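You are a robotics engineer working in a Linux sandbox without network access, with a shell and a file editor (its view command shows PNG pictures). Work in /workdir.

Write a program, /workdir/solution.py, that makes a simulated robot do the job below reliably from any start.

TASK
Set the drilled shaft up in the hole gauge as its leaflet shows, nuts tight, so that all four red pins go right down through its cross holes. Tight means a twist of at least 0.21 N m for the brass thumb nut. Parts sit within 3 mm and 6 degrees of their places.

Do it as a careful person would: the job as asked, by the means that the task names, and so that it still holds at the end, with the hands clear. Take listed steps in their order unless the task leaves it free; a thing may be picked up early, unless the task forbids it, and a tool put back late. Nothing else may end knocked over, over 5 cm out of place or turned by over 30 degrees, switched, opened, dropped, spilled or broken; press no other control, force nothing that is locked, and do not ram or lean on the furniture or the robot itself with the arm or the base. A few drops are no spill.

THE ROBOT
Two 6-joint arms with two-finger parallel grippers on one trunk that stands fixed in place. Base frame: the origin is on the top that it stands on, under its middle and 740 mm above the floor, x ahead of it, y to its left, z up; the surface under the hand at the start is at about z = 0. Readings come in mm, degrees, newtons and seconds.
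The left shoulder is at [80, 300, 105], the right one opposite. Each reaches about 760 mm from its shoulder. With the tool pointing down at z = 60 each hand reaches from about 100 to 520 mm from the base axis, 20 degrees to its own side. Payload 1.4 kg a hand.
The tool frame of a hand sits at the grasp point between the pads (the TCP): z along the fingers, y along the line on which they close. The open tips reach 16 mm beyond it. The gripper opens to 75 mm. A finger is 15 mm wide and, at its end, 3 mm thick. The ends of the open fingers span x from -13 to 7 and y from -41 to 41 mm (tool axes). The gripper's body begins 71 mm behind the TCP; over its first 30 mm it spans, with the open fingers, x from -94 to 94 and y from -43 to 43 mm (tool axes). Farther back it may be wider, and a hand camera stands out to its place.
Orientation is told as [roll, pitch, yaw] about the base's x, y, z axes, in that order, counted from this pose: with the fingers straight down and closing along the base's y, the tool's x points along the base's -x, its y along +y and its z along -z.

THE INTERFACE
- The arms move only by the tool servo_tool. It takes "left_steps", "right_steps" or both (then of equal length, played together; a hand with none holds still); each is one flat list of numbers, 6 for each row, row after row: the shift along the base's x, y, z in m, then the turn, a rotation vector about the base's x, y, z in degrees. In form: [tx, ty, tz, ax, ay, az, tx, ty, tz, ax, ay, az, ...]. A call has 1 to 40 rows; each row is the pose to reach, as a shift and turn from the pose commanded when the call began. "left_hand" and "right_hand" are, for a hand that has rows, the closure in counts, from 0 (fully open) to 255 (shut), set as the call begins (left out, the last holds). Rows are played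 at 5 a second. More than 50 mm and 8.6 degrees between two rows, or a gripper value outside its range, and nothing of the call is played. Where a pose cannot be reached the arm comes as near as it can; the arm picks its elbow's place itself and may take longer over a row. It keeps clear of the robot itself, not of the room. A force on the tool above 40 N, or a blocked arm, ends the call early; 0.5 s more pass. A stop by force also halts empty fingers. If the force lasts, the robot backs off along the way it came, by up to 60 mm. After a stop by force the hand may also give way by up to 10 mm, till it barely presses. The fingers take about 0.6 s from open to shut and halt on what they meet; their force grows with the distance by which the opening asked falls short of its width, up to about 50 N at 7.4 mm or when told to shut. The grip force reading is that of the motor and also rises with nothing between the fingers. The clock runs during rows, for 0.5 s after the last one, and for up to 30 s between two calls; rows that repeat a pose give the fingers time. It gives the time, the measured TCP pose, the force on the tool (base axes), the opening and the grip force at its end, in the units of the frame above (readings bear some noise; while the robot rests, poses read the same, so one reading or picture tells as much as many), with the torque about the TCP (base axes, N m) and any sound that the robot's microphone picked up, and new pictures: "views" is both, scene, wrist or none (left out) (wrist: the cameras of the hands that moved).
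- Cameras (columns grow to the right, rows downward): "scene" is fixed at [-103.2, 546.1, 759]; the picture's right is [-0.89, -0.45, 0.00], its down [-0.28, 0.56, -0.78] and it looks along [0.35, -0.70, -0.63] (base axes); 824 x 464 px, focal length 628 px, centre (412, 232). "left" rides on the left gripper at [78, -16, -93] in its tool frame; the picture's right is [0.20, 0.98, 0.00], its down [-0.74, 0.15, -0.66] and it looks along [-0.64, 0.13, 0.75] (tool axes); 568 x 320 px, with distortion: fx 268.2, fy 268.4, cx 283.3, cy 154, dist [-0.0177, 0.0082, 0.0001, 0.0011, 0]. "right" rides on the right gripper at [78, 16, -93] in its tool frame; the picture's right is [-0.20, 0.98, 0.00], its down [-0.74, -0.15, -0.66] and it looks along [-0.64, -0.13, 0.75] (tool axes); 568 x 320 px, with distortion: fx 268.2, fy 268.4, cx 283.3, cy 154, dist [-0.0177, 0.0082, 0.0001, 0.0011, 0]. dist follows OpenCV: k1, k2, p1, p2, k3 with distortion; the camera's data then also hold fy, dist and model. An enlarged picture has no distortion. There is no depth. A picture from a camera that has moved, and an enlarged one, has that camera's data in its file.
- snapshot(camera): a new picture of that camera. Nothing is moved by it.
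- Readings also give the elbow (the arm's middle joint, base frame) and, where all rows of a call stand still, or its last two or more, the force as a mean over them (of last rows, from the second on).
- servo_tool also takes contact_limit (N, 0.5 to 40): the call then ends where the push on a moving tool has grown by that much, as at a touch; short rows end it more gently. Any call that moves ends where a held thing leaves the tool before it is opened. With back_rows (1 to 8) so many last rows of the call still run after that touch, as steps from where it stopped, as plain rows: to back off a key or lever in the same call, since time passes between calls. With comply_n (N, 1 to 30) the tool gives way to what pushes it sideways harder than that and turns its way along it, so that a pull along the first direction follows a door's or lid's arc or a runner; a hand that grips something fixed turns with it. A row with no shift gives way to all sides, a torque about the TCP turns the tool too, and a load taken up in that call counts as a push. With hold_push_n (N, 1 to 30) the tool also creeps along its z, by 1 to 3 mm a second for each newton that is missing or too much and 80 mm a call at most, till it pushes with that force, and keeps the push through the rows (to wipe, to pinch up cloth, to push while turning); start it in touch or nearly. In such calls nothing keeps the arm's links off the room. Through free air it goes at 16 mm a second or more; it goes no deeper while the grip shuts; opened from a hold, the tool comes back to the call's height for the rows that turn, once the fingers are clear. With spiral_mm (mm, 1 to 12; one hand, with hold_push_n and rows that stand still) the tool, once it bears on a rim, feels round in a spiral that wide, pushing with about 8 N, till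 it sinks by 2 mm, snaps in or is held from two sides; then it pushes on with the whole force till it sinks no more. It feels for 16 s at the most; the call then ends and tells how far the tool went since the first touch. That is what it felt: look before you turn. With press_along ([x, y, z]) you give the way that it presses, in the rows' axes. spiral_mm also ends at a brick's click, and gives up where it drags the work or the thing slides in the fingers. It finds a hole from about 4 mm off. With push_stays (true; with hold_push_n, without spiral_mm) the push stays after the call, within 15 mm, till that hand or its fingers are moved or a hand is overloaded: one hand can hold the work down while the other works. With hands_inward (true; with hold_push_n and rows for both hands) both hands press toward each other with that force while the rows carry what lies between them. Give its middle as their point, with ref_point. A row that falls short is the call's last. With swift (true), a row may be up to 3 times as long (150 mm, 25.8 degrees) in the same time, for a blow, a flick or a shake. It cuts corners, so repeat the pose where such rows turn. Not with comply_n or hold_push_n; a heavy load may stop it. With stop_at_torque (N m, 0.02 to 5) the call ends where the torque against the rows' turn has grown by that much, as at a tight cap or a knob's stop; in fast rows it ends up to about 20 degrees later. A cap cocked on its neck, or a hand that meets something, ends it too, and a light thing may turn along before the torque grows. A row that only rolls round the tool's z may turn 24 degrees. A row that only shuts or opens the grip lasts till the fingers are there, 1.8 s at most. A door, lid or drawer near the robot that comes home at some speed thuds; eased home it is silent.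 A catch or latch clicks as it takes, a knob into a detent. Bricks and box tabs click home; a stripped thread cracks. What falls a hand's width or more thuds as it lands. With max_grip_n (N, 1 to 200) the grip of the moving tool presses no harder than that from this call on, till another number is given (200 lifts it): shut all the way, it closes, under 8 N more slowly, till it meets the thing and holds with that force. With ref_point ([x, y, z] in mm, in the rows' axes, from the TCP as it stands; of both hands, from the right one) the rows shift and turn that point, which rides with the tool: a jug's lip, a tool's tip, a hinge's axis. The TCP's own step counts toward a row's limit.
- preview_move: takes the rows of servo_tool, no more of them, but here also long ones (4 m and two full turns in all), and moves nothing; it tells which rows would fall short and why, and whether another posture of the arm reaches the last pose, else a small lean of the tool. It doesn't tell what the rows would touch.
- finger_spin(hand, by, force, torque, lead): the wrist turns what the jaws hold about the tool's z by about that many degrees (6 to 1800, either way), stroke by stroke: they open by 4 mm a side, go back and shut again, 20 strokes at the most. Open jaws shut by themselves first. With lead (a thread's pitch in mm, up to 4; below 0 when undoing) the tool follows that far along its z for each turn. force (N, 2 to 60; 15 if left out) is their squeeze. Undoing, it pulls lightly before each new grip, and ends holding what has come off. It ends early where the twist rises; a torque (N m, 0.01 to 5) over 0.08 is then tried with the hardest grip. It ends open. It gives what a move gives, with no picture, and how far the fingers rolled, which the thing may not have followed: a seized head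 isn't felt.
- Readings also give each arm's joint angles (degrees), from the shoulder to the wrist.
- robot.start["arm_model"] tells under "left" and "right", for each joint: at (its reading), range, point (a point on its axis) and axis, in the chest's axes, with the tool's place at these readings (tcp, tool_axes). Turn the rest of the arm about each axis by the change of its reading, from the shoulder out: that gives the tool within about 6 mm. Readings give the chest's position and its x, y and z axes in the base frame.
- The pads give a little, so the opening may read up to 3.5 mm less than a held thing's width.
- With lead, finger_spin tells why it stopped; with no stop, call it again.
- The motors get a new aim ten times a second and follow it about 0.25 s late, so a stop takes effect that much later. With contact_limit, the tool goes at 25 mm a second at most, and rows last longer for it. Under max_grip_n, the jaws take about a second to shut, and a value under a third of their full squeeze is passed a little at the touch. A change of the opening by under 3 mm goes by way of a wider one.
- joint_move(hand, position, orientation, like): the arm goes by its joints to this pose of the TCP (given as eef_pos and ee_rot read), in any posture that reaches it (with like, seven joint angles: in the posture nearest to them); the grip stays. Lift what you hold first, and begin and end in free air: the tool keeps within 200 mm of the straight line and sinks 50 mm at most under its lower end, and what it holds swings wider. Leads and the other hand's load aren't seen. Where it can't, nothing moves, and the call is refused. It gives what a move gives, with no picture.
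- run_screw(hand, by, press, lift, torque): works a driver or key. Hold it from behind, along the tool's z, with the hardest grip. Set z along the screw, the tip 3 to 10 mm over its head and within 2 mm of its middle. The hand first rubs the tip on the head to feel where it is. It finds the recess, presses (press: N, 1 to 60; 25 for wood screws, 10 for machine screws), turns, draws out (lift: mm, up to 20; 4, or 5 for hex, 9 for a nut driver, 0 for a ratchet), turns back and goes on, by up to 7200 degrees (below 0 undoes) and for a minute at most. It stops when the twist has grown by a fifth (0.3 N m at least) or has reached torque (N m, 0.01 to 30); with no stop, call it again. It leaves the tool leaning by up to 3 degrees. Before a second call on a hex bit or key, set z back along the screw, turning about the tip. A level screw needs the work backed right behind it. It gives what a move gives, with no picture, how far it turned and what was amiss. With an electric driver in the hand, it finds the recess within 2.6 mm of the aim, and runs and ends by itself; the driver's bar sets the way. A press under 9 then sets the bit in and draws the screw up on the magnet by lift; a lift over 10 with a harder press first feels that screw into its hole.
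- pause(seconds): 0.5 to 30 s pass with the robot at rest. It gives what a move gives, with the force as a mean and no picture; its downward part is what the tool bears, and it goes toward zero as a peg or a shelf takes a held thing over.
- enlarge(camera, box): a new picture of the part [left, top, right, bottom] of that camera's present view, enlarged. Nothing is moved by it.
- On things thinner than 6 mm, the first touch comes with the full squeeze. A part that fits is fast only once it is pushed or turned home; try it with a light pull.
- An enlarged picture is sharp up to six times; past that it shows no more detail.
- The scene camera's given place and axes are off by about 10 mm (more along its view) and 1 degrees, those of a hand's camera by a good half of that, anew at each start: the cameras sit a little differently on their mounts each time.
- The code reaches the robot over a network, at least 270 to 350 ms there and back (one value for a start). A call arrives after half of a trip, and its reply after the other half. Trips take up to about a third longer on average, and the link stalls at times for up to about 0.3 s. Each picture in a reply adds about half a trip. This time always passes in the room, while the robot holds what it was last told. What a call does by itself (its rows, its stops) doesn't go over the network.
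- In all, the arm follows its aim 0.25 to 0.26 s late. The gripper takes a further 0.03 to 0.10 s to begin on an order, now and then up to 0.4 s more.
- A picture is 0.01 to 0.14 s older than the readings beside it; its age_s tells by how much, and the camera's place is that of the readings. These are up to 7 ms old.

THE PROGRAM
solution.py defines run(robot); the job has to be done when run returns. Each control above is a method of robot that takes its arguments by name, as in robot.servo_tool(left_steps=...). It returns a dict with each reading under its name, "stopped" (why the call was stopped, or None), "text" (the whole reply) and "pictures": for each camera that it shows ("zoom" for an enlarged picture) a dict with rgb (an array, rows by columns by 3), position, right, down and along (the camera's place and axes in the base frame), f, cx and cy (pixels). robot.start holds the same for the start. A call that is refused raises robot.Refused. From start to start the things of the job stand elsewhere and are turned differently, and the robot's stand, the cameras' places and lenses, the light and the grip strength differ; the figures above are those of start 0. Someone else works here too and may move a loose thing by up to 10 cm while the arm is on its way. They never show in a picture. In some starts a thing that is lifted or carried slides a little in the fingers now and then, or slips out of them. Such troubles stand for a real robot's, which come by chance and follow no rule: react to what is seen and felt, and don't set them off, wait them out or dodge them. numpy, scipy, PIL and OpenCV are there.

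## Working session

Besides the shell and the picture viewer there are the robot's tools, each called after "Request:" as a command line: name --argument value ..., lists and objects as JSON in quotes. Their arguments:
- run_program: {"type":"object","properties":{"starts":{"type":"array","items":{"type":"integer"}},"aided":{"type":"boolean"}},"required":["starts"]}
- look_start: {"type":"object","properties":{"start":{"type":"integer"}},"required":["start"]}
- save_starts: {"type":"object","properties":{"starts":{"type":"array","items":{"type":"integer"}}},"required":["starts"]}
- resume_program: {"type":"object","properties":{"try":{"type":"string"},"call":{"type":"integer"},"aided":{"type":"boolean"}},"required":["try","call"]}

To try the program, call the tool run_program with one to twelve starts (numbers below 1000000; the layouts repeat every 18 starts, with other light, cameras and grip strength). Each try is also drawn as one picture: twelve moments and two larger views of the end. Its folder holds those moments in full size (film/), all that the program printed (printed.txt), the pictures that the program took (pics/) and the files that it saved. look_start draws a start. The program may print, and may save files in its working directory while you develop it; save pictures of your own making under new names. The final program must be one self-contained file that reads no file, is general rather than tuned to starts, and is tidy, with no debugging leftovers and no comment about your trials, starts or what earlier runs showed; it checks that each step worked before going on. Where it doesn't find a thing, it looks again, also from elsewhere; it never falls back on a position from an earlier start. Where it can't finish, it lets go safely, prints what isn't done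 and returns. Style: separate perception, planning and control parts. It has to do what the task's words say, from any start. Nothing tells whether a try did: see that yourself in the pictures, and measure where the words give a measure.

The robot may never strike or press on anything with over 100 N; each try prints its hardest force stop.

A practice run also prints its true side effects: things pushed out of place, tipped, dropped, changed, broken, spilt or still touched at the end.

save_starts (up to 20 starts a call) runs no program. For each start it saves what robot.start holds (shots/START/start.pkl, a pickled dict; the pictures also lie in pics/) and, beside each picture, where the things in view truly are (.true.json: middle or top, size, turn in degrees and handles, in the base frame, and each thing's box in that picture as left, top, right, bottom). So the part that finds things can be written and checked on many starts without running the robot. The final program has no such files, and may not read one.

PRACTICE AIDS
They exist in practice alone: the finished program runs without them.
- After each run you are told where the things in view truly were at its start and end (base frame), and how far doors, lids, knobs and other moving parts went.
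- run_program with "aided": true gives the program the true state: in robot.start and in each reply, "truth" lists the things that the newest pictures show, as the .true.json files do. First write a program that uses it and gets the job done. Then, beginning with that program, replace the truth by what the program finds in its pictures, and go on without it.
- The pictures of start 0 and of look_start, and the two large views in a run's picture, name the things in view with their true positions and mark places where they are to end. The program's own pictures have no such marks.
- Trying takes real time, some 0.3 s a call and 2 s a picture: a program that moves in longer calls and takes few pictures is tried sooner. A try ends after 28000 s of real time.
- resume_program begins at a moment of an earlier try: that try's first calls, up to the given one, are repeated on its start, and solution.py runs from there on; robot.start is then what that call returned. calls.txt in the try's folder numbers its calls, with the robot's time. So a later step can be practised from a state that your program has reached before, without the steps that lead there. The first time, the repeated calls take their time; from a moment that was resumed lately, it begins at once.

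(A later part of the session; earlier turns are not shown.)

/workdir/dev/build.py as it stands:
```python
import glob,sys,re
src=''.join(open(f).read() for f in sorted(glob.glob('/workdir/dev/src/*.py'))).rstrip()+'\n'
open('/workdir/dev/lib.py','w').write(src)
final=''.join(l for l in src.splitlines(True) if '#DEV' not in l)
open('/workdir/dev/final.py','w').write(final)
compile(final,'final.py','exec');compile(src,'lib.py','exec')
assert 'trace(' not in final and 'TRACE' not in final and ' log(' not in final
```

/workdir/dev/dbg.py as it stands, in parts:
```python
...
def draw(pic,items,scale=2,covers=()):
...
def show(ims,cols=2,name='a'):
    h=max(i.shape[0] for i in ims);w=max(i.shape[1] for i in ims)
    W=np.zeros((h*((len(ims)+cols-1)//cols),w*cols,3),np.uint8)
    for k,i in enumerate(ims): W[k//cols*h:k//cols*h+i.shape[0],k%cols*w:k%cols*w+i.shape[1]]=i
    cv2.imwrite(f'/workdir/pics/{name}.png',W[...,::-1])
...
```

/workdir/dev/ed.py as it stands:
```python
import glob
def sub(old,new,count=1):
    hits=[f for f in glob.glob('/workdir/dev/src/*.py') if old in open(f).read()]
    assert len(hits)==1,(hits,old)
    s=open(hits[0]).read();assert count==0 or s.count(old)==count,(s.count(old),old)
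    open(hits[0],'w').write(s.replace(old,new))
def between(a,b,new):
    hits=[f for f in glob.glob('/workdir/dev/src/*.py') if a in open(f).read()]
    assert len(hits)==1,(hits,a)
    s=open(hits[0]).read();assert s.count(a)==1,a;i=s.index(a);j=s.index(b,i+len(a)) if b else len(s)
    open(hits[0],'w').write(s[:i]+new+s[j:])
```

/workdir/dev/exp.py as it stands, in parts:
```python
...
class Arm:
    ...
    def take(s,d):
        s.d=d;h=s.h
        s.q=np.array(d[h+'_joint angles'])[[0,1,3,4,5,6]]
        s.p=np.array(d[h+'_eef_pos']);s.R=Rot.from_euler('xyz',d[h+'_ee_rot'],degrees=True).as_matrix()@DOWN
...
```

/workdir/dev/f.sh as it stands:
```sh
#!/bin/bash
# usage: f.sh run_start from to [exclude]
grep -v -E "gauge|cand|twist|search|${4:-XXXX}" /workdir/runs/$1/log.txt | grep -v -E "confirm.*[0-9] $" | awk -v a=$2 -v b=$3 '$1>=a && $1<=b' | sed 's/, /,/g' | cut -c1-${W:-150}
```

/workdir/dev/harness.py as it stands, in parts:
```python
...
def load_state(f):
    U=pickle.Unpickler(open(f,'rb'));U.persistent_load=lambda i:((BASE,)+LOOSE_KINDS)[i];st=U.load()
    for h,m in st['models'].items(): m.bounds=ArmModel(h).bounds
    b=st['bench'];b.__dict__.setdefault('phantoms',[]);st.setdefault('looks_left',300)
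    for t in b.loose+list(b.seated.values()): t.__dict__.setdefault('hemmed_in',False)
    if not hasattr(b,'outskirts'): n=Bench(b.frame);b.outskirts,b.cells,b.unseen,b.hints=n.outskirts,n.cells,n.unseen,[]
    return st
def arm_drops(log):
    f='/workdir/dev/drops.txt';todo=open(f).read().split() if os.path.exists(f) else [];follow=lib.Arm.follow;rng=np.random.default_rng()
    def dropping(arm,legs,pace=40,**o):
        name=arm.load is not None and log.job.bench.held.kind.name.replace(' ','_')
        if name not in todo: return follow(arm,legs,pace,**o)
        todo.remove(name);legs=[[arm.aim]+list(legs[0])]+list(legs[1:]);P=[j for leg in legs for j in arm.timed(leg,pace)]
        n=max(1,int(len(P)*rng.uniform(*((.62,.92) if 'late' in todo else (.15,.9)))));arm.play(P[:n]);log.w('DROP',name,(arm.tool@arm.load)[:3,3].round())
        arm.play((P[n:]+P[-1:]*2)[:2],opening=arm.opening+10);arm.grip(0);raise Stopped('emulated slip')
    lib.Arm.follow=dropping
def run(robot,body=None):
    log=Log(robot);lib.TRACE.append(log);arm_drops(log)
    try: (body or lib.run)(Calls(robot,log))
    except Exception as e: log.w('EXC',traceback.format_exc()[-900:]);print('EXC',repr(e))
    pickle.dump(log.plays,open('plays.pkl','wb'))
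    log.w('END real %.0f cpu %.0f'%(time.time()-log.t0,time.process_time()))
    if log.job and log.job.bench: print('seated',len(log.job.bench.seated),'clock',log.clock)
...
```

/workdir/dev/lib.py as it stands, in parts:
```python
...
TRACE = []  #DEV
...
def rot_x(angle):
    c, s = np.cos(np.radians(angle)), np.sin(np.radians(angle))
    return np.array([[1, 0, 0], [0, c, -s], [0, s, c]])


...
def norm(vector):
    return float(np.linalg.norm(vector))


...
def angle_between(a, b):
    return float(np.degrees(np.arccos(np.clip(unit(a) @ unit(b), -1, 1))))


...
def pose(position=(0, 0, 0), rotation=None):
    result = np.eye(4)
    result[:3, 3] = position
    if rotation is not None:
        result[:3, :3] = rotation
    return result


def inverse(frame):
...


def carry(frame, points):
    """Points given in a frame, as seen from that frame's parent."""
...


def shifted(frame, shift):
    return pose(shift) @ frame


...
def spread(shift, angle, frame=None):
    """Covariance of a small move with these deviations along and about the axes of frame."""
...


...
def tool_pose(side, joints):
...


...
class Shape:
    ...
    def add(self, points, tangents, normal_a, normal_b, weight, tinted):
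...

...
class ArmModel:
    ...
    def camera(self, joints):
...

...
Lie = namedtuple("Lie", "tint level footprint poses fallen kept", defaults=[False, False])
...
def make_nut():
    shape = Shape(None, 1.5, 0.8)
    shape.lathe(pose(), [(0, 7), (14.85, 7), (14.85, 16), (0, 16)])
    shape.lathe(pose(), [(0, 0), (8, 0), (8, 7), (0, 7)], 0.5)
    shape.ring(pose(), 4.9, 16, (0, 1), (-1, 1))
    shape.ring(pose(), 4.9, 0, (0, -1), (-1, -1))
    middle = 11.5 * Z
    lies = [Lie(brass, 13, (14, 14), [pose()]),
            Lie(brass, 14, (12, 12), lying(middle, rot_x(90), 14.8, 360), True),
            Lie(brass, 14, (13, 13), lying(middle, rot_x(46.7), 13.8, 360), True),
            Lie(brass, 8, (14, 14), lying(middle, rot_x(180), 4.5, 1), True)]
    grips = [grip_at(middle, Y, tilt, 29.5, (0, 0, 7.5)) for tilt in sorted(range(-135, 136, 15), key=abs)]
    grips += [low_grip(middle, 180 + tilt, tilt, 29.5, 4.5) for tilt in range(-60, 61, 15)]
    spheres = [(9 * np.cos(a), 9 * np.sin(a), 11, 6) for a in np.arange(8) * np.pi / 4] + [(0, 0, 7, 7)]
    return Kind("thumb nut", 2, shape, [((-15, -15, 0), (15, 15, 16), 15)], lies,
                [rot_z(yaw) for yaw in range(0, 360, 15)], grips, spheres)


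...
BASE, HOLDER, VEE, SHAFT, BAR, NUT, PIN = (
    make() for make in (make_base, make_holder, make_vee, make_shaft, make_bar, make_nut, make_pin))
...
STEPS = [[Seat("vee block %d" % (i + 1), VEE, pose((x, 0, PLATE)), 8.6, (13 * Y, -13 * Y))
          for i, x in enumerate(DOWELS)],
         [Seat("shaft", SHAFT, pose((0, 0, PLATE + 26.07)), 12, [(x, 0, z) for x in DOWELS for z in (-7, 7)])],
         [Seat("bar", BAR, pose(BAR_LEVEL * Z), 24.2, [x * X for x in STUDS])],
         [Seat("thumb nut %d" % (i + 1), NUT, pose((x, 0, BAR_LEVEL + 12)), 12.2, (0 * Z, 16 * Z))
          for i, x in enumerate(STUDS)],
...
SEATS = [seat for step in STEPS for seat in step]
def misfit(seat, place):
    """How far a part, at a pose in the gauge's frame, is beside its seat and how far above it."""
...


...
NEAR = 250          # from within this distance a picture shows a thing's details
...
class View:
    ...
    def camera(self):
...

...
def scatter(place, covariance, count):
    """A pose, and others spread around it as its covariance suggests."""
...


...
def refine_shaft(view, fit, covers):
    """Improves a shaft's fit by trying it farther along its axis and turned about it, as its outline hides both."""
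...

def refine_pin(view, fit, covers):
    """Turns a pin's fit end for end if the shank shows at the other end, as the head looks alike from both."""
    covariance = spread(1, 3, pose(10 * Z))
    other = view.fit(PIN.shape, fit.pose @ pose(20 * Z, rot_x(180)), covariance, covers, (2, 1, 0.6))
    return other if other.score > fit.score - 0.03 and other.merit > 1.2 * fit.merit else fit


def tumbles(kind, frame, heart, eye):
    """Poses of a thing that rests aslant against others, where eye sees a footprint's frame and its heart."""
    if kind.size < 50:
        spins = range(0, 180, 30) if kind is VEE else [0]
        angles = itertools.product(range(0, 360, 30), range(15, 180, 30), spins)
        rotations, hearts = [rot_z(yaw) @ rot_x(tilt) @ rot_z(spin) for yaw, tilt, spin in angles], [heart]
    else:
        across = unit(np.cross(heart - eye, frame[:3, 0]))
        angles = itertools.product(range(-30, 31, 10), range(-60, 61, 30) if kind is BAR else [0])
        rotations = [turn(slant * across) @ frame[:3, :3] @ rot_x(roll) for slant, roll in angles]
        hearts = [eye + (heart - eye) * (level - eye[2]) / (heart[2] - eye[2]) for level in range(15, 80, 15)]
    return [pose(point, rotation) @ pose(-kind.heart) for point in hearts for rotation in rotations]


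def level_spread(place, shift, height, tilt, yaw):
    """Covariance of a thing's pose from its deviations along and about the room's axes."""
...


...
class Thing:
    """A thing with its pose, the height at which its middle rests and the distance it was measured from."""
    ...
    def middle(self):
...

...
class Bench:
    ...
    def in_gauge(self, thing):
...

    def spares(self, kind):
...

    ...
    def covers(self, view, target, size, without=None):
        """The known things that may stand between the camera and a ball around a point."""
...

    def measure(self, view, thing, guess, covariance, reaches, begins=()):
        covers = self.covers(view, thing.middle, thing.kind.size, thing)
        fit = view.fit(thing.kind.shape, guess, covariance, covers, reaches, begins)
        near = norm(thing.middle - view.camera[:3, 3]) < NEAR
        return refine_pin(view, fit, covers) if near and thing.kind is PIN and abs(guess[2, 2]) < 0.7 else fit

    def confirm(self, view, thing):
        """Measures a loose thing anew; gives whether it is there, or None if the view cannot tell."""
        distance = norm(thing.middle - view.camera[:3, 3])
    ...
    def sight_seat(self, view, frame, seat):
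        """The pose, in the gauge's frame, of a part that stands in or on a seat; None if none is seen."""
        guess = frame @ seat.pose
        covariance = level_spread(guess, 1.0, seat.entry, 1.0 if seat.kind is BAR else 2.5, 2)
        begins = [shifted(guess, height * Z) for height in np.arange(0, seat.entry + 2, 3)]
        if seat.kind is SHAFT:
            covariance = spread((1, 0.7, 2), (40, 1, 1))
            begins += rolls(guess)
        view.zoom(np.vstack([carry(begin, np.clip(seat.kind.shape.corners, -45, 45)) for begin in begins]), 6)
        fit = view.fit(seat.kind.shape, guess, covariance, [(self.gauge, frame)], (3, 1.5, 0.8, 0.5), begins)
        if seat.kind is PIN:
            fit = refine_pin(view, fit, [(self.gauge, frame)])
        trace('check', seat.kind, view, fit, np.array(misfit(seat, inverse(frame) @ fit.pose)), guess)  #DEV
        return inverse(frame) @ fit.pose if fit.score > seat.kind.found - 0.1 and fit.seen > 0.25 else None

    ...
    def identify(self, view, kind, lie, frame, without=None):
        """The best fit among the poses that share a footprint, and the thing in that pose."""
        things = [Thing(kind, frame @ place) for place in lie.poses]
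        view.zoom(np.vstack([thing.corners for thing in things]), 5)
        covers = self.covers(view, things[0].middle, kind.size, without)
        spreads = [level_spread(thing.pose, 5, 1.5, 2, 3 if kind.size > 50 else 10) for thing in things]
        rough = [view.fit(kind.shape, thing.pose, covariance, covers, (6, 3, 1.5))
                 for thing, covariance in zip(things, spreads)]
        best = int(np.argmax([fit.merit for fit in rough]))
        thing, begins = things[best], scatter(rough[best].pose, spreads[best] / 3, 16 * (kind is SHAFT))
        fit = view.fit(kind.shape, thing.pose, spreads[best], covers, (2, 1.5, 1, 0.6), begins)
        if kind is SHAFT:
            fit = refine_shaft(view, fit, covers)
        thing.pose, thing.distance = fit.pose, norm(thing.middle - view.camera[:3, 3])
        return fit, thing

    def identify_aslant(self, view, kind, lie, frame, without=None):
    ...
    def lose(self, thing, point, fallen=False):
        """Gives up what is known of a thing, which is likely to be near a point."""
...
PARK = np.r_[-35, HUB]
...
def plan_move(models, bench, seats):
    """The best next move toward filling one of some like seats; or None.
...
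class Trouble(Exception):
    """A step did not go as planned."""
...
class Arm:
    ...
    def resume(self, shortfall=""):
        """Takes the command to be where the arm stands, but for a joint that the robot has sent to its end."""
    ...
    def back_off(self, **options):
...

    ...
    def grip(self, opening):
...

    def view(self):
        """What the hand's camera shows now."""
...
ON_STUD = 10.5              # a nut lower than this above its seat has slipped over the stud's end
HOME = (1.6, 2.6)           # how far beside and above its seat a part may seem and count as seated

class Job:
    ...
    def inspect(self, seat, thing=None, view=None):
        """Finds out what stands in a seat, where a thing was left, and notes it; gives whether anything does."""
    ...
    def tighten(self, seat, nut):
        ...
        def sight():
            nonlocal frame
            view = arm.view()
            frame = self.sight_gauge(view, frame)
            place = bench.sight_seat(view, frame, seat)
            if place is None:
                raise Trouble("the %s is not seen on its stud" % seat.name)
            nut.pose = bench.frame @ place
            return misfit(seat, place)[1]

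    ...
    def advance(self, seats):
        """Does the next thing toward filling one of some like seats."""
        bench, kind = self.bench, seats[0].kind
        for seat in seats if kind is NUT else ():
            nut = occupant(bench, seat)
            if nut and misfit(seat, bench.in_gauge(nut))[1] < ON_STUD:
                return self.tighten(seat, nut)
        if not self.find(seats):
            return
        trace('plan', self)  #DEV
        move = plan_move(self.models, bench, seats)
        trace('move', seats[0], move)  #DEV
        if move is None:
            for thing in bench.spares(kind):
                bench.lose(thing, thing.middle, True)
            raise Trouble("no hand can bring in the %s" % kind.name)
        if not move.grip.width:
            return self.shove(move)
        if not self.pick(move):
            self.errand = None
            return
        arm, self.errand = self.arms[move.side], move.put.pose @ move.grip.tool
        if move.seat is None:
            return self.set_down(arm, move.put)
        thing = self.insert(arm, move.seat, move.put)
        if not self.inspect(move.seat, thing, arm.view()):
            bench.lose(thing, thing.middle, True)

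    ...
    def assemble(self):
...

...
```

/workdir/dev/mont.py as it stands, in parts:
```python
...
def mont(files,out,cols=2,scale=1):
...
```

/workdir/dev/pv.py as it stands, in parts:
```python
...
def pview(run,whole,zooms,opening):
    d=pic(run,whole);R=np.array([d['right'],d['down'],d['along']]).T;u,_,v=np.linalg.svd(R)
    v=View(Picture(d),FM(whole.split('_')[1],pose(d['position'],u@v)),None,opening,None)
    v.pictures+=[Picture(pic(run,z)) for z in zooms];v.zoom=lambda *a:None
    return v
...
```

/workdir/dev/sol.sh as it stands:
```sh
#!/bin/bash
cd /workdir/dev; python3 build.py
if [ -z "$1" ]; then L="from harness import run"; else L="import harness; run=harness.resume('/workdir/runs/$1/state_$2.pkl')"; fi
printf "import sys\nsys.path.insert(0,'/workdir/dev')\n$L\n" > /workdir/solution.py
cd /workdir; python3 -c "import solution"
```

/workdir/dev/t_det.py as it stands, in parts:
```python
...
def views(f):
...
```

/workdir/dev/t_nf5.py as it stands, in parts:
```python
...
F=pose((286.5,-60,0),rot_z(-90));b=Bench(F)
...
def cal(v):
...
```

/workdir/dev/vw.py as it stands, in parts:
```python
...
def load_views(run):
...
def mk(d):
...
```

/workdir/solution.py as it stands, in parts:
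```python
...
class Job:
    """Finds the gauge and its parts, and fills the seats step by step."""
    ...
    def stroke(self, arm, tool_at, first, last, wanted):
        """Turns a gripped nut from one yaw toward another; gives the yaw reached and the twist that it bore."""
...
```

```bash
cd /workdir/dev; cat > t_nf6.py <<'EOF'
from pv import *
import time
for f in ['034_start119/state_162','034_start118/state_178','034_start114/state_172']:
    st=load_state('/workdir/runs/%s.pkl'%f);b=st['bench'];M=st['models']
    t=b.spares(NUT)[0];print([n.pose[:3,3].round() for n in b.spares(NUT)])
    t.pose=pose((*t.pose[:2,3],16),rot_x(180))
    for k in range(5):
        t0=time.time();m=plan_move(M,b,STEPS[3])
        if not m: print(None);break
        tl=lambda h:angle_between((h.pose@m.grip.tool)[:3,2],-Z)
        print('%.1fs'%(time.time()-t0),m.side,'%.0f'%m.cost,m.thing is t,m.take.pose[:3,3].round(),m.take.pose[:3,2].round(2),'%.0f'%tl(m.take),'->',m.put.pose[:3,3].round(),m.put.pose[:3,2].round(2),'%.0f'%tl(m.put),m.seat and m.seat.name)
        if m.seat: break
        m.thing.pose=m.put.pose
EOF
python3 t_nf6.py
```

```text
[array([ 241., -219.,   -0.]), array([ 312., -225.,   -0.])]
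8.6s right 153 True [ 241. -219.   16.] [ 0. -0. -1.] 45 -> [ 350. -325.   15.] [0. 1. 0.] 45 None
3.3s right 56 True [ 350. -325.   15.] [0. 1. 0.] 30 -> [ 287. -160.   65.] [0. 0. 1.] 60 thumb nut 1
[array([ 335., -261.,   -0.]), array([ 262., -206.,    0.])]
8.5s right 144 True [ 335. -261.   16.] [ 0. -0. -1.] 45 -> [ 331. -385.   15.] [-0.5  -0.87  0.  ] 45 None
3.3s right 57 True [ 331. -385.   15.] [-0.5  -0.87  0.  ] 30 -> [ 281. -117.   65.] [0. 0. 1.] 60 thumb nut 1
[array([ 349., -127.,    0.]), array([ 338., -226.,   -0.])]
9.4s right 155 True [ 349. -127.   16.] [ 0. -0. -1.] 45 -> [ 331. -377.   15.] [-0.5  -0.87  0.  ] 45 None
3.4s right 52 True [ 331. -377.   15.] [-0.5  -0.87  0.  ] 30 -> [ 268. -158.   65.] [0. 0. 1.] 60 thumb nut 1
```

```bash
cd /workdir/dev; cat > tmp_ed.py <<'EOF'
from ed import *
between('def refine_pin(view, fit, covers):','def tumbles(','''def refine_ends(view, kind, fit, covers):
    """Turns the fit of a pin or a nut end for end if its thin part shows there, as the thick part looks alike."""
    turned = fit.pose @ pose(2 * kind.heart, rot_x(180))
    other = view.fit(kind.shape, turned, spread(1, 3, pose(kind.heart)), covers, (2, 1, 0.6))
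    return other if other.merit * other.score ** 2 > 1.15 * fit.merit * fit.score ** 2 else fit


def refine_loose_nut(view, fit, covers, level):
    """As refine_ends, for a nut whose middle rests at a level whichever way up it lies."""
    other, eye = refine_ends(view, NUT, fit, covers), view.camera[:3, 3]
    if other is not fit:
        sight = carry(other.pose, NUT.middle) - eye
        other.pose = shifted(other.pose, sight * ((level - eye[2]) / sight[2] - 1))
    return other


def refine_placed_nut(view, fit, covers):
    """As refine_ends, for a nut that may also hang crooked on its stud."""
    if 0.45 < fit.score < 0.9:
        covariance = spread(3, (20, 20, 1), pose(NUT.heart))
        other = view.fit(NUT.shape, fit.pose, covariance, covers, (4, 2, 1, 0.6), scatter(fit.pose, covariance, 30))
        fit = other if other.score > max(fit.score + 0.06, 0.72) else fit
    return refine_ends(view, NUT, fit, covers)


''')
sub('''        near = norm(thing.middle - view.camera[:3, 3]) < NEAR
        return refine_pin(view, fit, covers) if near and thing.kind is PIN and abs(guess[2, 2]) < 0.7 else fit
''','''        near = norm(thing.middle - view.camera[:3, 3]) < NEAR
        if near and thing.kind is NUT:
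            return refine_loose_nut(view, fit, covers, thing.level)
        return refine_ends(view, PIN, fit, covers) if near and thing.kind is PIN and abs(guess[2, 2]) < 0.7 else fit
''')
sub('''        fit = view.fit(seat.kind.shape, guess, covariance, [(self.gauge, frame)], (3, 1.5, 0.8, 0.5), begins)
        if seat.kind is PIN:
            fit = refine_pin(view, fit, [(self.gauge, frame)])
''','''        covers = [(self.gauge, frame)]
        fit = view.fit(seat.kind.shape, guess, covariance, covers, (3, 1.5, 0.8, 0.5), begins)
        if seat.kind is PIN:
            fit = refine_ends(view, PIN, fit, covers)
        elif seat.kind is NUT:
            fit = refine_placed_nut(view, fit, covers)
''')
sub('''        if kind is SHAFT:
            fit = refine_shaft(view, fit, covers)
        thing.pose,''','''        if kind is SHAFT:
            fit = refine_shaft(view, fit, covers)
        elif kind is NUT and kind in self.upset:
            fit = refine_loose_nut(view, fit, covers, thing.level)
        thing.pose,''')
sub('lies = [Lie(brass, 13, (14, 14), [pose()]),','lies = [Lie(brass, middle[2], (14, 14), [pose()]),')
sub('''            if place is None:
                raise Trouble("the %s is not seen on its stud" % seat.name)
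''','''            if place is None or place[2, 2] < SQUARE:
                arm.back_off()
                self.errand = None
                if not self.inspect(seat, nut):
                    bench.lose(nut, nut.middle, True)
                raise Trouble("the %s is not seen square on its stud" % seat.name)
''')
sub('if nut and misfit(seat, bench.in_gauge(nut))[1] < ON_STUD:','if nut and nut.pose[2, 2] > SQUARE and misfit(seat, bench.in_gauge(nut))[1] < ON_STUD:')
sub('''HOME = (1.6''','''SQUARE = 0.96               # the cosine of the tilt beyond which a nut hangs crooked on its stud
HOME = (1.6''')
EOF
python3 tmp_ed.py; python3 build.py; grep -n -A8 "^def spread" lib.py
cat > t_nf7.py <<'EOF'
exec(open('t_nf5.py').read().split("v=pview")[0])
b.upset.add(NUT)
v=pview(run,'228_right',['229_zoom'],50);cal(v);t=Thing(NUT,pose((236.5,-217.8,0)));b.loose=[t]
print(b.confirm(v,t),t.pose[:3,3],t.pose[:3,2],t.level);b.loose=[]
ims=[]
for w,z,o in [('254_right','255_zoom',50),('256_right','257_zoom',75),('259_left','261_zoom',48),('263_left','264_zoom',48),('271_left','272_zoom',48),('279_left','280_zoom',48),('334_left','335_zoom',48)]:
    v=pview(run,w,[z],o);cal(v);p=b.sight_seat(v,F,SEATS[5])
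    ims.append(draw(v.pictures[-1],[(NUT.shape,inverse(v.camera)@F@p)] if p is not None else [],.55))
show(ims,4)
EOF
python3 t_nf7.py
```

```text
114:def spread(shift, angle, frame=None):
115-    """Covariance of a small move with these deviations along and about the axes of frame."""
116-    result = np.diag(np.r_[np.broadcast_to(shift, 3), np.broadcast_to(angle, 3)] ** 2.0)
117-    return result if frame is None else carry_spread(frame, result)
118-
119-
120-def carry_spread(frame, covariance):
121-    """A covariance of small moves of frame, told in the axes of that frame's parent."""
122-    rotation, (x, y, z) = frame[:3, :3], np.radians(frame[:3, 3])
base 0.7342927630197535 0.38857901726427624
    confirm thumb nut s0.89 u86.6 v1.00 [ 234.4 -221.    -1. ] [-0.  0.  1.] 169.15
True [ 234.45 -220.99   -0.96] [-0.  0.  1.] 8.0
base 0.827329406455402 0.241875
    check thumb nut s0.93 u108.3 v1.00 [295.1  43.8  88.7] [-0.53 -0.26 -0.81] [ 9.03 23.68]
base 0.8022288867871501 0.7133798351299937
    check thumb nut s0.96 u116.8 v1.00 [295.6  45.1  89.3] [-0.54 -0.26 -0.8 ] [ 9.93 24.33]
base 0.7956591015370477 0.2635003253090436
    check thumb nut s0.91 u105.3 v1.00 [295.4  44.2  88.8] [-0.53 -0.26 -0.81] [ 9.37 23.79]
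base 0.8556806000900867 0.34279475982532753
    check thumb nut s0.93 u108.3 v1.00 [295.7  45.5  86.8] [-0.52 -0.26 -0.81] [10.19 21.84]
base 0.8089455878403176 0.2670123136746598
    check thumb nut s0.90 u104.3 v1.00 [295.5  44.2  88.6] [-0.54 -0.26 -0.8 ] [ 9.47 23.62]
base 0.8414219739362438 0.34776228906823187
    check thumb nut s0.95 u110.0 v1.00 [295.6  45.3  87.2] [-0.52 -0.26 -0.81] [ 9.98 22.23]
base 0.7764291729273356 0.2685305591677503
    check thumb nut s0.93 u107.7 v1.00 [278.1  44.6  87.8] [ 0.5  -0.23 -0.83] [ 9.09 22.77]
```

View /workdir/pics/a.png

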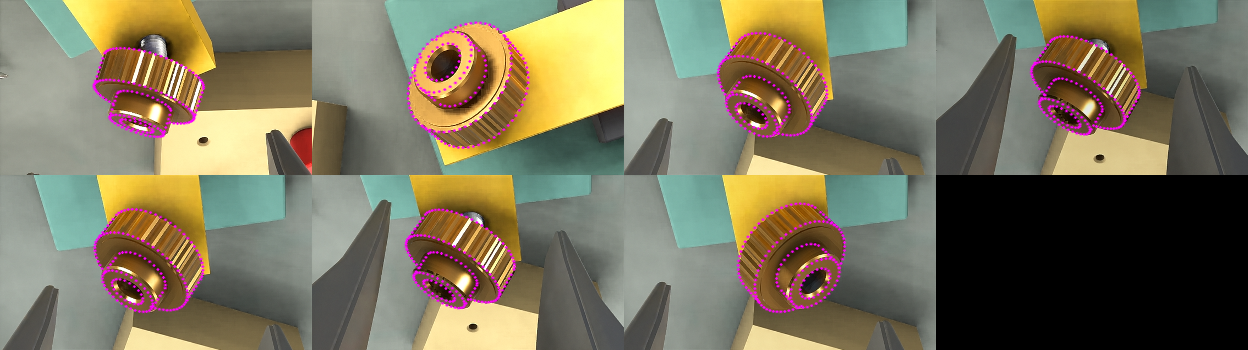

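```bash
cd /workdir/dev; cat > t_nf8.py <<'EOF'
exec(open('t_nf5.py').read().split("v=pview")[0])
lib.TRACE.clear()
def variants(v,fit,cv):
    out=[];T=fit.pose@pose(2*NUT.heart,rot_x(180));M=lambda f:f.merit*f.score**2+1e-9
    for sh,an,re in((1,3,(2,1,.6)),(3,4,(2,1,.6)),(3,4,(1.2,.8,.6)),(6,4,(1.5,1,.6))):
        c=spread(sh,an,pose(NUT.heart));o=v.fit(NUT.shape,T,c,cv,re);s=v.fit(NUT.shape,fit.pose,c,cv,re)
        out+=[M(o)/M(fit),M(o)/max(M(s),M(fit))]
    return out
lib.refine_loose_nut=lambda v,f,c,l:f
rng=np.random.default_rng(0)
for w,z,o in [('223_right','225_zoom',75),('228_right','229_zoom',50),('231_right','232_zoom',50)]:
    v=pview(run,w,[z],o);cal(v)
    for k in range(4):
        t=Thing(NUT,pose(np.array((236.5,-217.8,0))+rng.normal(0,1.5,3)));cov=level_spread(t.pose,4,1.5,2,8)
        f=b.measure(v,t,t.pose,cov,(4,2,1.2,.7),scatter(t.pose,cov,10));print(z,'%.2f'%f.score,np.round(variants(v,f,[]),2))
R=[]
for i,d in enumerate(pickle.load(open('nutviews.pkl','rb'))):
    if d['score']<.6 or d['tag']=='load': continue
    v,bb=mk(d);P=d['pose'];c=carry(P,11.5*Z)
    bb.loose=[t for t in bb.loose if not(t.kind is NUT and norm(t.heart-c)<15)]
    cv=bb.covers(v,c,20) if d['tag']!='check' else []
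    f=v.fit(NUT.shape,P,spread(.1,.3),cv,(.6,));R.append(variants(v,f,cv))
print(np.percentile(R,[50,90,99,100],axis=0))
EOF
python3 t_nf8.py
```

```text
base 0.8894297446339392 0.5727830451756832
225_zoom 0.86 [1.47 1.47 2.1  1.52 2.07 1.46 2.12 1.49]
225_zoom 0.83 [1.73 1.73 2.35 1.49 2.32 1.45 2.38 1.48]
225_zoom 0.90 [1.6  1.6  1.8  1.46 1.77 1.44 1.83 1.51]
225_zoom 0.84 [1.94 1.81 2.31 1.45 2.28 1.47 2.33 1.44]
base 0.7342927630197535 0.38857901726427624
229_zoom 0.94 [1.26 1.26 1.35 1.35 1.3  1.3  1.45 1.45]
229_zoom 0.88 [1.18 1.18 1.8  1.44 1.81 1.44 1.8  1.44]
229_zoom 0.87 [1.33 1.33 1.83 1.35 1.71 1.26 1.92 1.41]
229_zoom 0.82 [1.28 1.28 2.36 1.32 2.21 1.24 2.49 1.42]
base 0.8742227422980255 0.28141800180976206
232_zoom 0.76 [1.73 1.73 2.01 1.37 2.08 1.43 2.04 1.43]
232_zoom 0.63 [1.63 1.63 4.19 1.4  4.42 2.98 4.38 1.32]
232_zoom 0.69 [1.5  1.5  3.01 1.38 3.15 2.29 3.11 1.39]
232_zoom 0.60 [1.51 1.51 5.54 1.55 3.92 2.23 5.81 1.49]
[[0.45 0.44 0.46 0.44 0.45 0.43 0.46 0.43]
 [0.7  0.67 0.71 0.67 0.7  0.67 0.71 0.68]
 [0.87 0.8  1.05 0.83 1.06 0.8  1.09 0.81]
 [1.19 0.88 1.28 0.89 1.28 0.88 1.27 0.9 ]]
```

```bash
cd /workdir/dev; cat > tmp_ed.py <<'EOF'
from ed import *
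between('    turned = fit.pose @ pose(2 * kind.heart, rot_x(180))','def refine_loose_nut','''    same, other = (view.fit(kind.shape, fit.pose @ change, spread(3, 4, pose(kind.heart)), covers, (2, 1, 0.6))
                   for change in (pose(), pose(2 * kind.heart, rot_x(180))))
    ratings = [each.merit * each.score ** 2 for each in (fit, same, other)]
    return other if ratings[2] > 1.12 * max(ratings[:2]) else fit


''')
EOF
python3 tmp_ed.py; python3 build.py; python3 t_nf7.py | grep -v base
cat > t_flip2.py <<'EOF'
from vw import *
import lib
n=0;M=lambda f:f.merit*f.score**2+1e-9;R=[]
for r in sorted(glob.glob('/workdir/runs/0[23]*/views.pkl')):
    run=r.split('/')[-2]
    if run<'025': continue
    for d in load_views(run):
        if d['kind']!='pin' or d['tag'] not in('confirm','at grip','check'): continue
        P=d['pose'];c=carry(P,10*Z)
        if d['tag']!='check' and abs(P[2,2])>.7 or d['score']<.5: continue
        v,b=mk(d)
        if norm(c-v.camera[:3,3])>250: continue
        b.loose=[t for t in b.loose if not(t.kind is PIN and norm(t.heart-c)<12)]
        cv=b.covers(v,c,45);f=v.fit(PIN.shape,P,spread(.1,.3),cv,(.6,))
        s,o=(v.fit(PIN.shape,f.pose@ch,spread(3,4,pose(PIN.heart)),cv,(2,1,.6)) for ch in(pose(),pose(20*Z,rot_x(180))))
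        R.append((round(M(o)/max(M(s),M(f)),2),run,d['n'],d['tag'],round(f.score,2),round(o.score,2)))
print(len(R))
for r in sorted(R)[-16:]: print(*r)
EOF
python3 t_flip2.py
```

```text
    confirm thumb nut s0.95 u117.1 v1.00 [ 238. -217.   16.] [-0.01  0.   -1.  ] 169.15
True [ 238.   -216.99   16.  ] [-0.01  0.   -1.  ] 8.0
    check thumb nut s0.94 u108.5 v1.00 [295.1  43.8  88.7] [-0.52 -0.26 -0.81] [ 9.04 23.68]
    check thumb nut s0.96 u117.7 v1.00 [295.6  45.   89. ] [-0.53 -0.25 -0.81] [ 9.9  23.99]
    check thumb nut s0.91 u105.7 v1.00 [295.4  44.3  88.6] [-0.53 -0.26 -0.81] [ 9.44 23.57]
    check thumb nut s0.93 u108.0 v1.00 [295.7  45.5  86.8] [-0.52 -0.26 -0.81] [10.2 21.8]
    check thumb nut s0.90 u103.8 v1.00 [295.5  44.3  88.4] [-0.54 -0.26 -0.8 ] [ 9.51 23.44]
    check thumb nut s0.95 u110.2 v1.00 [295.6  45.3  87.1] [-0.52 -0.26 -0.81] [10.02 22.14]
    check thumb nut s0.92 u106.6 v1.00 [278.1  44.8  87.5] [ 0.5  -0.23 -0.83] [ 9.12 22.47]
605
0.69 034_start126 203 confirm 0.94 0.92
0.7 032_start76 270 check 0.86 0.73
0.7 033_start78 310 check 0.84 0.7
0.71 034_start120 230 check 0.91 0.8
0.71 034_start121 291 check 0.86 0.72
0.77 030_start57 398 check 0.84 0.74
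0.83 027_start43 287 check 0.79 0.7
0.96 032_start80 274 check 0.62 0.61
1.38 032_start78 303 check 0.95 0.95
1.42 032_start78 257 check 0.86 0.87
2.26 032_start78 240 at grip 0.79 0.94
2.35 032_start78 29 confirm 0.54 0.68
2.65 032_start78 239 confirm 0.74 0.93
3.46 032_start78 209 confirm 0.67 0.93
3.52 032_start78 211 at grip 0.69 0.96
3.58 032_start78 210 at grip 0.68 0.96
```

```bash
cd /workdir/dev; cat > t_bar.py <<'EOF'
from pv import *
import sys
from mont import mont
files=[]
for run in sys.argv[1:]:
    fs=sorted(glob.glob(f'/workdir/runs/{run}/pics/*_right.png'));sel=[]
    for f in fs:
        d=json.load(open(f[:-4]+'.json'))
        if d['position'][2]<125 and d['position'][0]>300:
            im=np.array(Image.open(f).convert('RGB')).astype(float);y=((im[...,0]-im[...,2])>70).mean()
            if y>.05: sel.append(f)
    print(run,[s.split('/')[-1] for s in sel][:10]);i=fs.index(sel[0]);files+=fs[i-1:i+7]
mont(files,'/workdir/pics/a.png',4,.55)
EOF
python3 t_bar.py 035_start132 035_start133 035_start139
```

```text
035_start132 ['189_right.png', '199_right.png', '200_right.png']
035_start133 ['175_right.png', '188_right.png', '489_right.png', '492_right.png', '494_right.png', '497_right.png']
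035_start139 ['182_right.png', '193_right.png', '194_right.png', '195_right.png', '198_right.png']
```

View /workdir/pics/a.png

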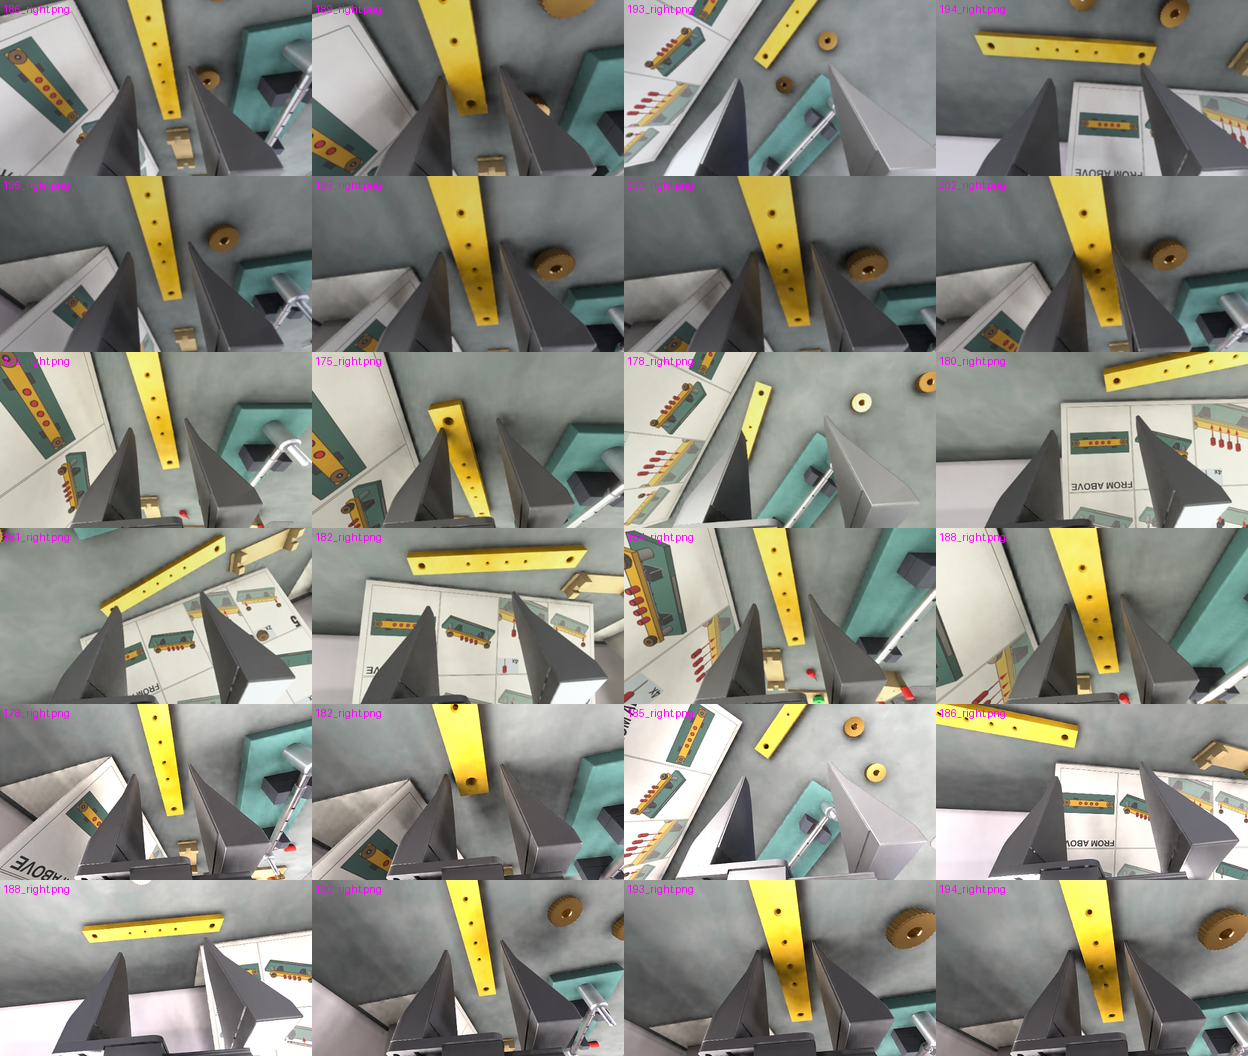

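```bash
cd /workdir/dev; python3 - <<'EOF'
s=open('harness.py').read()
if 'stop.txt' not in s:
    s=s.replace("def run(robot,body=None):\n","""def arm_stop(log):
    if not os.path.exists('/workdir/dev/stop.txt'): return
    n=[int(open('/workdir/dev/stop.txt').read())];stroke=lib.Job.stroke
    def counted(*a):
        n[0]-=1
        if n[0]<0: raise RuntimeError('dev stop')
        return stroke(*a)
    lib.Job.stroke=counted
def run(robot,body=None):
""").replace("arm_drops(log)\n    try","arm_drops(log);arm_stop(log)\n    try")
    open('harness.py','w').write(s)
EOF
echo 3 > stop.txt; ./sol.sh; cat ../solution.py
```

```text
import sys
sys.path.insert(0,'/workdir/dev')
from harness import run
```

Request:
run_program --starts '[137]'

```text
start 137: the program ran to its end; ended at 635 s after 236 calls; force stops 0; side effects: hole nut is still touched; picture: runs/036_start137/film.png
truly, at the start (base frame, mm): vee block middle [159.0, -168.0, 15.0], turned -79.0 degrees; vee block middle [193.0, -325.0, 15.0], turned 65.0 degrees; drilled shaft middle [450.0, 94.0, 21.0], turned -89.0 degrees; gauge bar middle [434.0, -146.0, 6.0], turned 80.0 degrees; check pin middle [279.0, 176.0, 30.0], turned 63.0 degrees; check pin middle [318.0, 156.0, 30.0], turned 63.0 degrees; check pin middle [259.0, 137.0, 30.0], turned 63.0 degrees; check pin middle [383.0, 51.0, 7.0], turned 51.0 degrees; brass thumb nut middle [240.0, -221.0, 8.0], turned 164.0 degrees; brass thumb nut middle [310.0, -228.0, 8.0], turned 129.0 degrees; long pillar middle [382.0, 256.0, 52.0], turned 90.0 degrees; roller shaft middle [382.0, 368.0, 75.0], turned 90.0 degrees; thumb nut middle [322.0, 256.0, 16.0], turned 90.0 degrees; toothed pulley middle [322.0, 368.0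, 15.0], turned 90.0 degrees; kitting board middle [292.0, 312.0, 17.0], turned -90.0 degrees; feed roller middle [262.0, 312.0, 19.0], turned 90.0 degrees
truly, at the end (base frame, mm): vee block middle [287.0, 1.0, 33.0], turned -90.0 degrees; vee block middle [287.0, -121.0, 33.0], turned 90.0 degrees; drilled shaft middle [287.0, -60.0, 44.0], turned -90.0 degrees; gauge bar middle [286.0, -60.0, 59.0], turned 90.0 degrees; check pin middle [279.0, 176.0, 30.0], turned 63.0 degrees; check pin middle [318.0, 156.0, 30.0], turned 63.0 degrees; check pin middle [259.0, 137.0, 30.0], turned 63.0 degrees; check pin middle [383.0, 51.0, 7.0], turned 51.0 degrees; brass thumb nut middle [286.0, -161.0, 78.0], turned -38.0 degrees; brass thumb nut middle [310.0, -228.0, 8.0], turned 129.0 degrees; hole gauge base middle [286.0, -60.0, 39.0], turned -90.0 degrees; roller shaft middle [382.0, 368.0, 75.0], turned 90.0 degrees; feed unit base middle [261.0, 510.0, 63.0], turned -90.0 degrees; short sleeve middle [262.0, 368.0, 23.0], turned 90.0 degrees; toothed pulley middle [322.0, 368.0, 15.0], turned 90.0 degrees; bronze bush middle [202.0, 368.0, 17.0], turned 90.0 degrees
Trying again: the bar is not seen between the fingers
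EXC RuntimeError('dev stop')
seated 4 clock 635.3
```

```bash
cd /workdir/dev; ls ../runs/036_start137/state*; cat > e6.py <<'EOF'
import harness,glob
from lib import *
F=sorted(glob.glob('/workdir/runs/036_start137/state_*.pkl'),key=lambda f:int(f.split('_')[-1][:-4]))[-1]
def after_slip(job):
    b=job.bench;arm=job.arms['right'];job.active=arm;arm.resume();arm.grip(30);arm.back_off()
    t=min(b.spares(NUT),key=lambda t:t.pose[0,3]);b.lose(t,t.middle,True);job.assemble()
def unaware(job):
    b=job.bench;arm=job.arms['right'];job.active=arm;arm.resume();arm.grip(30);arm.back_off()
    b.loose.remove(max(b.spares(NUT),key=lambda t:t.pose[0,3]));NUT.count=1;job.assemble()
def crooked(job):
    b=job.bench;job.active=None
    for arm in job.arms.values(): arm.command=tool_pose(arm.side,PARK)
    t=min(b.spares(NUT),key=lambda t:t.pose[0,3]);t.pose=b.frame@shifted(SEATS[5].pose,8*Z);job.assemble()
run1,run2,run3=(harness.resume(F,f) for f in(after_slip,unaware,crooked))
EOF
printf "import sys\nsys.path.insert(0,'/workdir/dev')\nfrom e6 import run2 as run\n" > ../solution.py; cd ..; python3 -c "import solution"
```

```text
../runs/036_start137/state_120.pkl
../runs/036_start137/state_150.pkl
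../runs/036_start137/state_160.pkl
../runs/036_start137/state_185.pkl
../runs/036_start137/state_70.pkl
../runs/036_start137/state_96.pkl
```

Request:
resume_program --try "035_start137" --call 180

```text
start 137: the program ran to its end; ended at 700 s after 74 calls; force stops 0; side effects: hole nut is still touched; picture: runs/037_start137/film.png
truly, at the start (base frame, mm): vee block middle [159.0, -168.0, 15.0], turned -79.0 degrees; vee block middle [193.0, -325.0, 15.0], turned 65.0 degrees; drilled shaft middle [450.0, 94.0, 21.0], turned -89.0 degrees; gauge bar middle [434.0, -146.0, 6.0], turned 80.0 degrees; check pin middle [279.0, 176.0, 30.0], turned 63.0 degrees; check pin middle [318.0, 156.0, 30.0], turned 63.0 degrees; check pin middle [259.0, 137.0, 30.0], turned 63.0 degrees; check pin middle [383.0, 51.0, 7.0], turned 51.0 degrees; brass thumb nut middle [240.0, -221.0, 8.0], turned 164.0 degrees; brass thumb nut middle [310.0, -228.0, 8.0], turned 129.0 degrees; long pillar middle [382.0, 256.0, 52.0], turned 90.0 degrees; roller shaft middle [382.0, 368.0, 75.0], turned 90.0 degrees; thumb nut middle [322.0, 256.0, 16.0], turned 90.0 degrees; toothed pulley middle [322.0, 368.0, 15.0], turned 90.0 degrees; kitting board middle [292.0, 312.0, 17.0], turned -90.0 degrees; feed roller middle [262.0, 312.0, 19.0], turned 90.0 degrees
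truly, at the end (base frame, mm): vee block middle [287.0, 1.0, 33.0], turned -90.0 degrees; vee block middle [287.0, -121.0, 33.0], turned 90.0 degrees; drilled shaft middle [287.0, -60.0, 44.0], turned -90.0 degrees; gauge bar middle [286.0, -60.0, 59.0], turned 90.0 degrees; check pin middle [279.0, 176.0, 30.0], turned 63.0 degrees; check pin middle [318.0, 156.0, 30.0], turned 63.0 degrees; check pin middle [259.0, 137.0, 30.0], turned 63.0 degrees; check pin middle [383.0, 51.0, 7.0], turned 51.0 degrees; brass thumb nut middle [286.0, -161.0, 78.0], turned 52.0 degrees; brass thumb nut middle [310.0, -228.0, 8.0], turned 129.0 degrees; hole gauge base middle [286.0, -60.0, 39.0], turned -90.0 degrees; roller shaft middle [382.0, 368.0, 75.0], turned 90.0 degrees; feed unit base middle [261.0, 510.0, 63.0], turned -90.0 degrees; short sleeve middle [262.0, 368.0, 23.0], turned 90.0 degrees; toothed pulley middle [322.0, 368.0, 15.0], turned 90.0 degrees; bronze bush middle [202.0, 368.0, 17.0], turned 90.0 degrees
EXC RuntimeError('dev stop')
seated 4 clock 700.3
```

```bash
cd /workdir/dev; W=150 ./f.sh 037_start137 0 2000 "gauge|load|turned|miss" | head -50; printf "import sys\nsys.path.insert(0,'/workdir/dev')\nfrom e6 import run3 as run\n" > ../solution.py
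```

```text
 491 MOVE call 188 real 8 thumb nut 1 right c11 from [ 241. -220.   -0.] tilt 0>0 open 50>50 w30 short 0
 497     confirm thumb nut s0.71 v1.00 [236.5,-210.8,-0.9] 172.8 #1
 497 MOVE call 190 real 19 thumb nut 1 right c13 from [ 237. -211.   -1.] tilt 1>0 open 50>50 w30 short 0
 503     confirm thumb nut s0.95 v1.00 [239.9,-216.0,16.0] 170.7 #2
 503 MOVE call 192 real 35 thumb nut 1 right c155 from [ 240. -216.   16.] tilt -45>45 open 50>50 w30 relay [ 331. -378.   15.]
 503    route -1 2
 521     confirm thumb nut s0.92 v1.00 [240.5,-216.1,17.3] 174.4 #3
 530     at grip thumb nut s0.97 v1.00  [0.0,0.6,0.5] #4
 532 gripped 27.9 29.5
 556 MOVE call 207 real 106 thumb nut 1 right c53 from [ 330. -378.   16.] tilt -30>60 open 50>50 w30 short 0
 564     confirm thumb nut s0.98 v1.00 [328.9,-378.0,15.4] 173.4 #7
 572     at grip thumb nut s0.97 v1.00  [0.1,-0.0,1.0] #8
 575 gripped 28.4 29.5
 586   sight thumb nut 1 [[4.0,1.0,22.2],[3.6,0.5,22.2]] cmd [0.8,-1.0,23.3] F [0.7,-0.5,-0.1] w 28.4
 590   sight thumb nut 1 [[1.1,-0.1,15.9],[0.9,-0.1,15.9]] cmd [0.6,-0.3,16.3] F [1.8,-0.2,-2.3] w 28.4
 594   sight thumb nut 1 [[0.1,-0.8,17.7],[0.1,-0.8,17.7]] cmd [0.1,-0.6,17.6] F [0.9,0.3,-1.6] w 28.4
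 598   sight thumb nut 1 [[0.2,0.9,7.9],[0.2,0.7,7.9]] cmd [0.2,0.3,7.4] F [-1.0,1.5,-0.3] w 28.4
 601   sight thumb nut 1 [[0.1,0.8,7.6],[0.0,0.7,7.6]] cmd [0.2,0.2,4.7] F [-1.3,-1.3,0.8] w 28.4
 608     check thumb nut s0.97 v1.00  [1.0,8.0] #21
 608 strokes right -120 -360
 608    route 0 2
 621     check thumb nut s1.00 v1.00  [0.5,7.1] #23
 629     check thumb nut s1.00 v1.00  [0.4,6.8] #25
 632     check thumb nut s0.99 v1.00  [0.4,6.5] #27
 653     check thumb nut s1.00 v1.00  [0.1,5.6] #29
 674     check thumb nut s0.99 v1.00  [0.4,4.9] #31
 698     check thumb nut s1.00 v1.00  [0.5,4.5] #33
 700 EXC  b.loose.remove(max(b.spares(NUT),key=lambda t:t.pose[0,3]));NUT.count=1;job.assemble()
 700 END real 407 cpu 24
```

Request:
resume_program --try "035_start137" --call 290

```text
start 137: the program ran to its end; ended at 959 s after 72 calls; force stops 0; side effects: hole nut is still touched; picture: runs/038_start137/film.png
truly, at the start (base frame, mm): vee block middle [159.0, -168.0, 15.0], turned -79.0 degrees; vee block middle [193.0, -325.0, 15.0], turned 65.0 degrees; drilled shaft middle [450.0, 94.0, 21.0], turned -89.0 degrees; gauge bar middle [434.0, -146.0, 6.0], turned 80.0 degrees; check pin middle [279.0, 176.0, 30.0], turned 63.0 degrees; check pin middle [318.0, 156.0, 30.0], turned 63.0 degrees; check pin middle [259.0, 137.0, 30.0], turned 63.0 degrees; check pin middle [383.0, 51.0, 7.0], turned 51.0 degrees; brass thumb nut middle [240.0, -221.0, 8.0], turned 164.0 degrees; brass thumb nut middle [310.0, -228.0, 8.0], turned 129.0 degrees; long pillar middle [382.0, 256.0, 52.0], turned 90.0 degrees; roller shaft middle [382.0, 368.0, 75.0], turned 90.0 degrees; thumb nut middle [322.0, 256.0, 16.0], turned 90.0 degrees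; toothed pulley middle [322.0, 368.0, 15.0], turned 90.0 degrees; kitting board middle [292.0, 312.0, 17.0], turned -90.0 degrees; feed roller middle [262.0, 312.0, 19.0], turned 90.0 degrees
truly, at the end (base frame, mm): vee block middle [287.0, 1.0, 33.0], turned -90.0 degrees; vee block middle [287.0, -121.0, 33.0], turned 90.0 degrees; drilled shaft middle [287.0, -60.0, 44.0], turned -90.0 degrees; gauge bar middle [286.0, -60.0, 59.0], turned 90.0 degrees; check pin middle [279.0, 176.0, 30.0], turned 63.0 degrees; check pin middle [318.0, 156.0, 30.0], turned 63.0 degrees; check pin middle [259.0, 137.0, 30.0], turned 63.0 degrees; check pin middle [383.0, 51.0, 7.0], turned 51.0 degrees; brass thumb nut middle [287.0, -161.0, 78.0], turned 21.0 degrees; brass thumb nut middle [310.0, -228.0, 8.0], turned 129.0 degrees; hole gauge base middle [287.0, -60.0, 39.0], turned -90.0 degrees; roller shaft middle [382.0, 368.0, 75.0], turned 90.0 degrees; short sleeve middle [262.0, 368.0, 23.0], turned 90.0 degrees; feed unit base middle [261.0, 510.0, 63.0], turned -90.0 degrees; toothed pulley middle [322.0, 368.0, 15.0], turned 90.0 degrees; bronze bush middle [202.0, 368.0, 17.0], turned 90.0 degrees
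Trying again: the thumb nut 2 is not seen square on its stud
EXC RuntimeError('dev stop')
seated 4 clock 959.3
```

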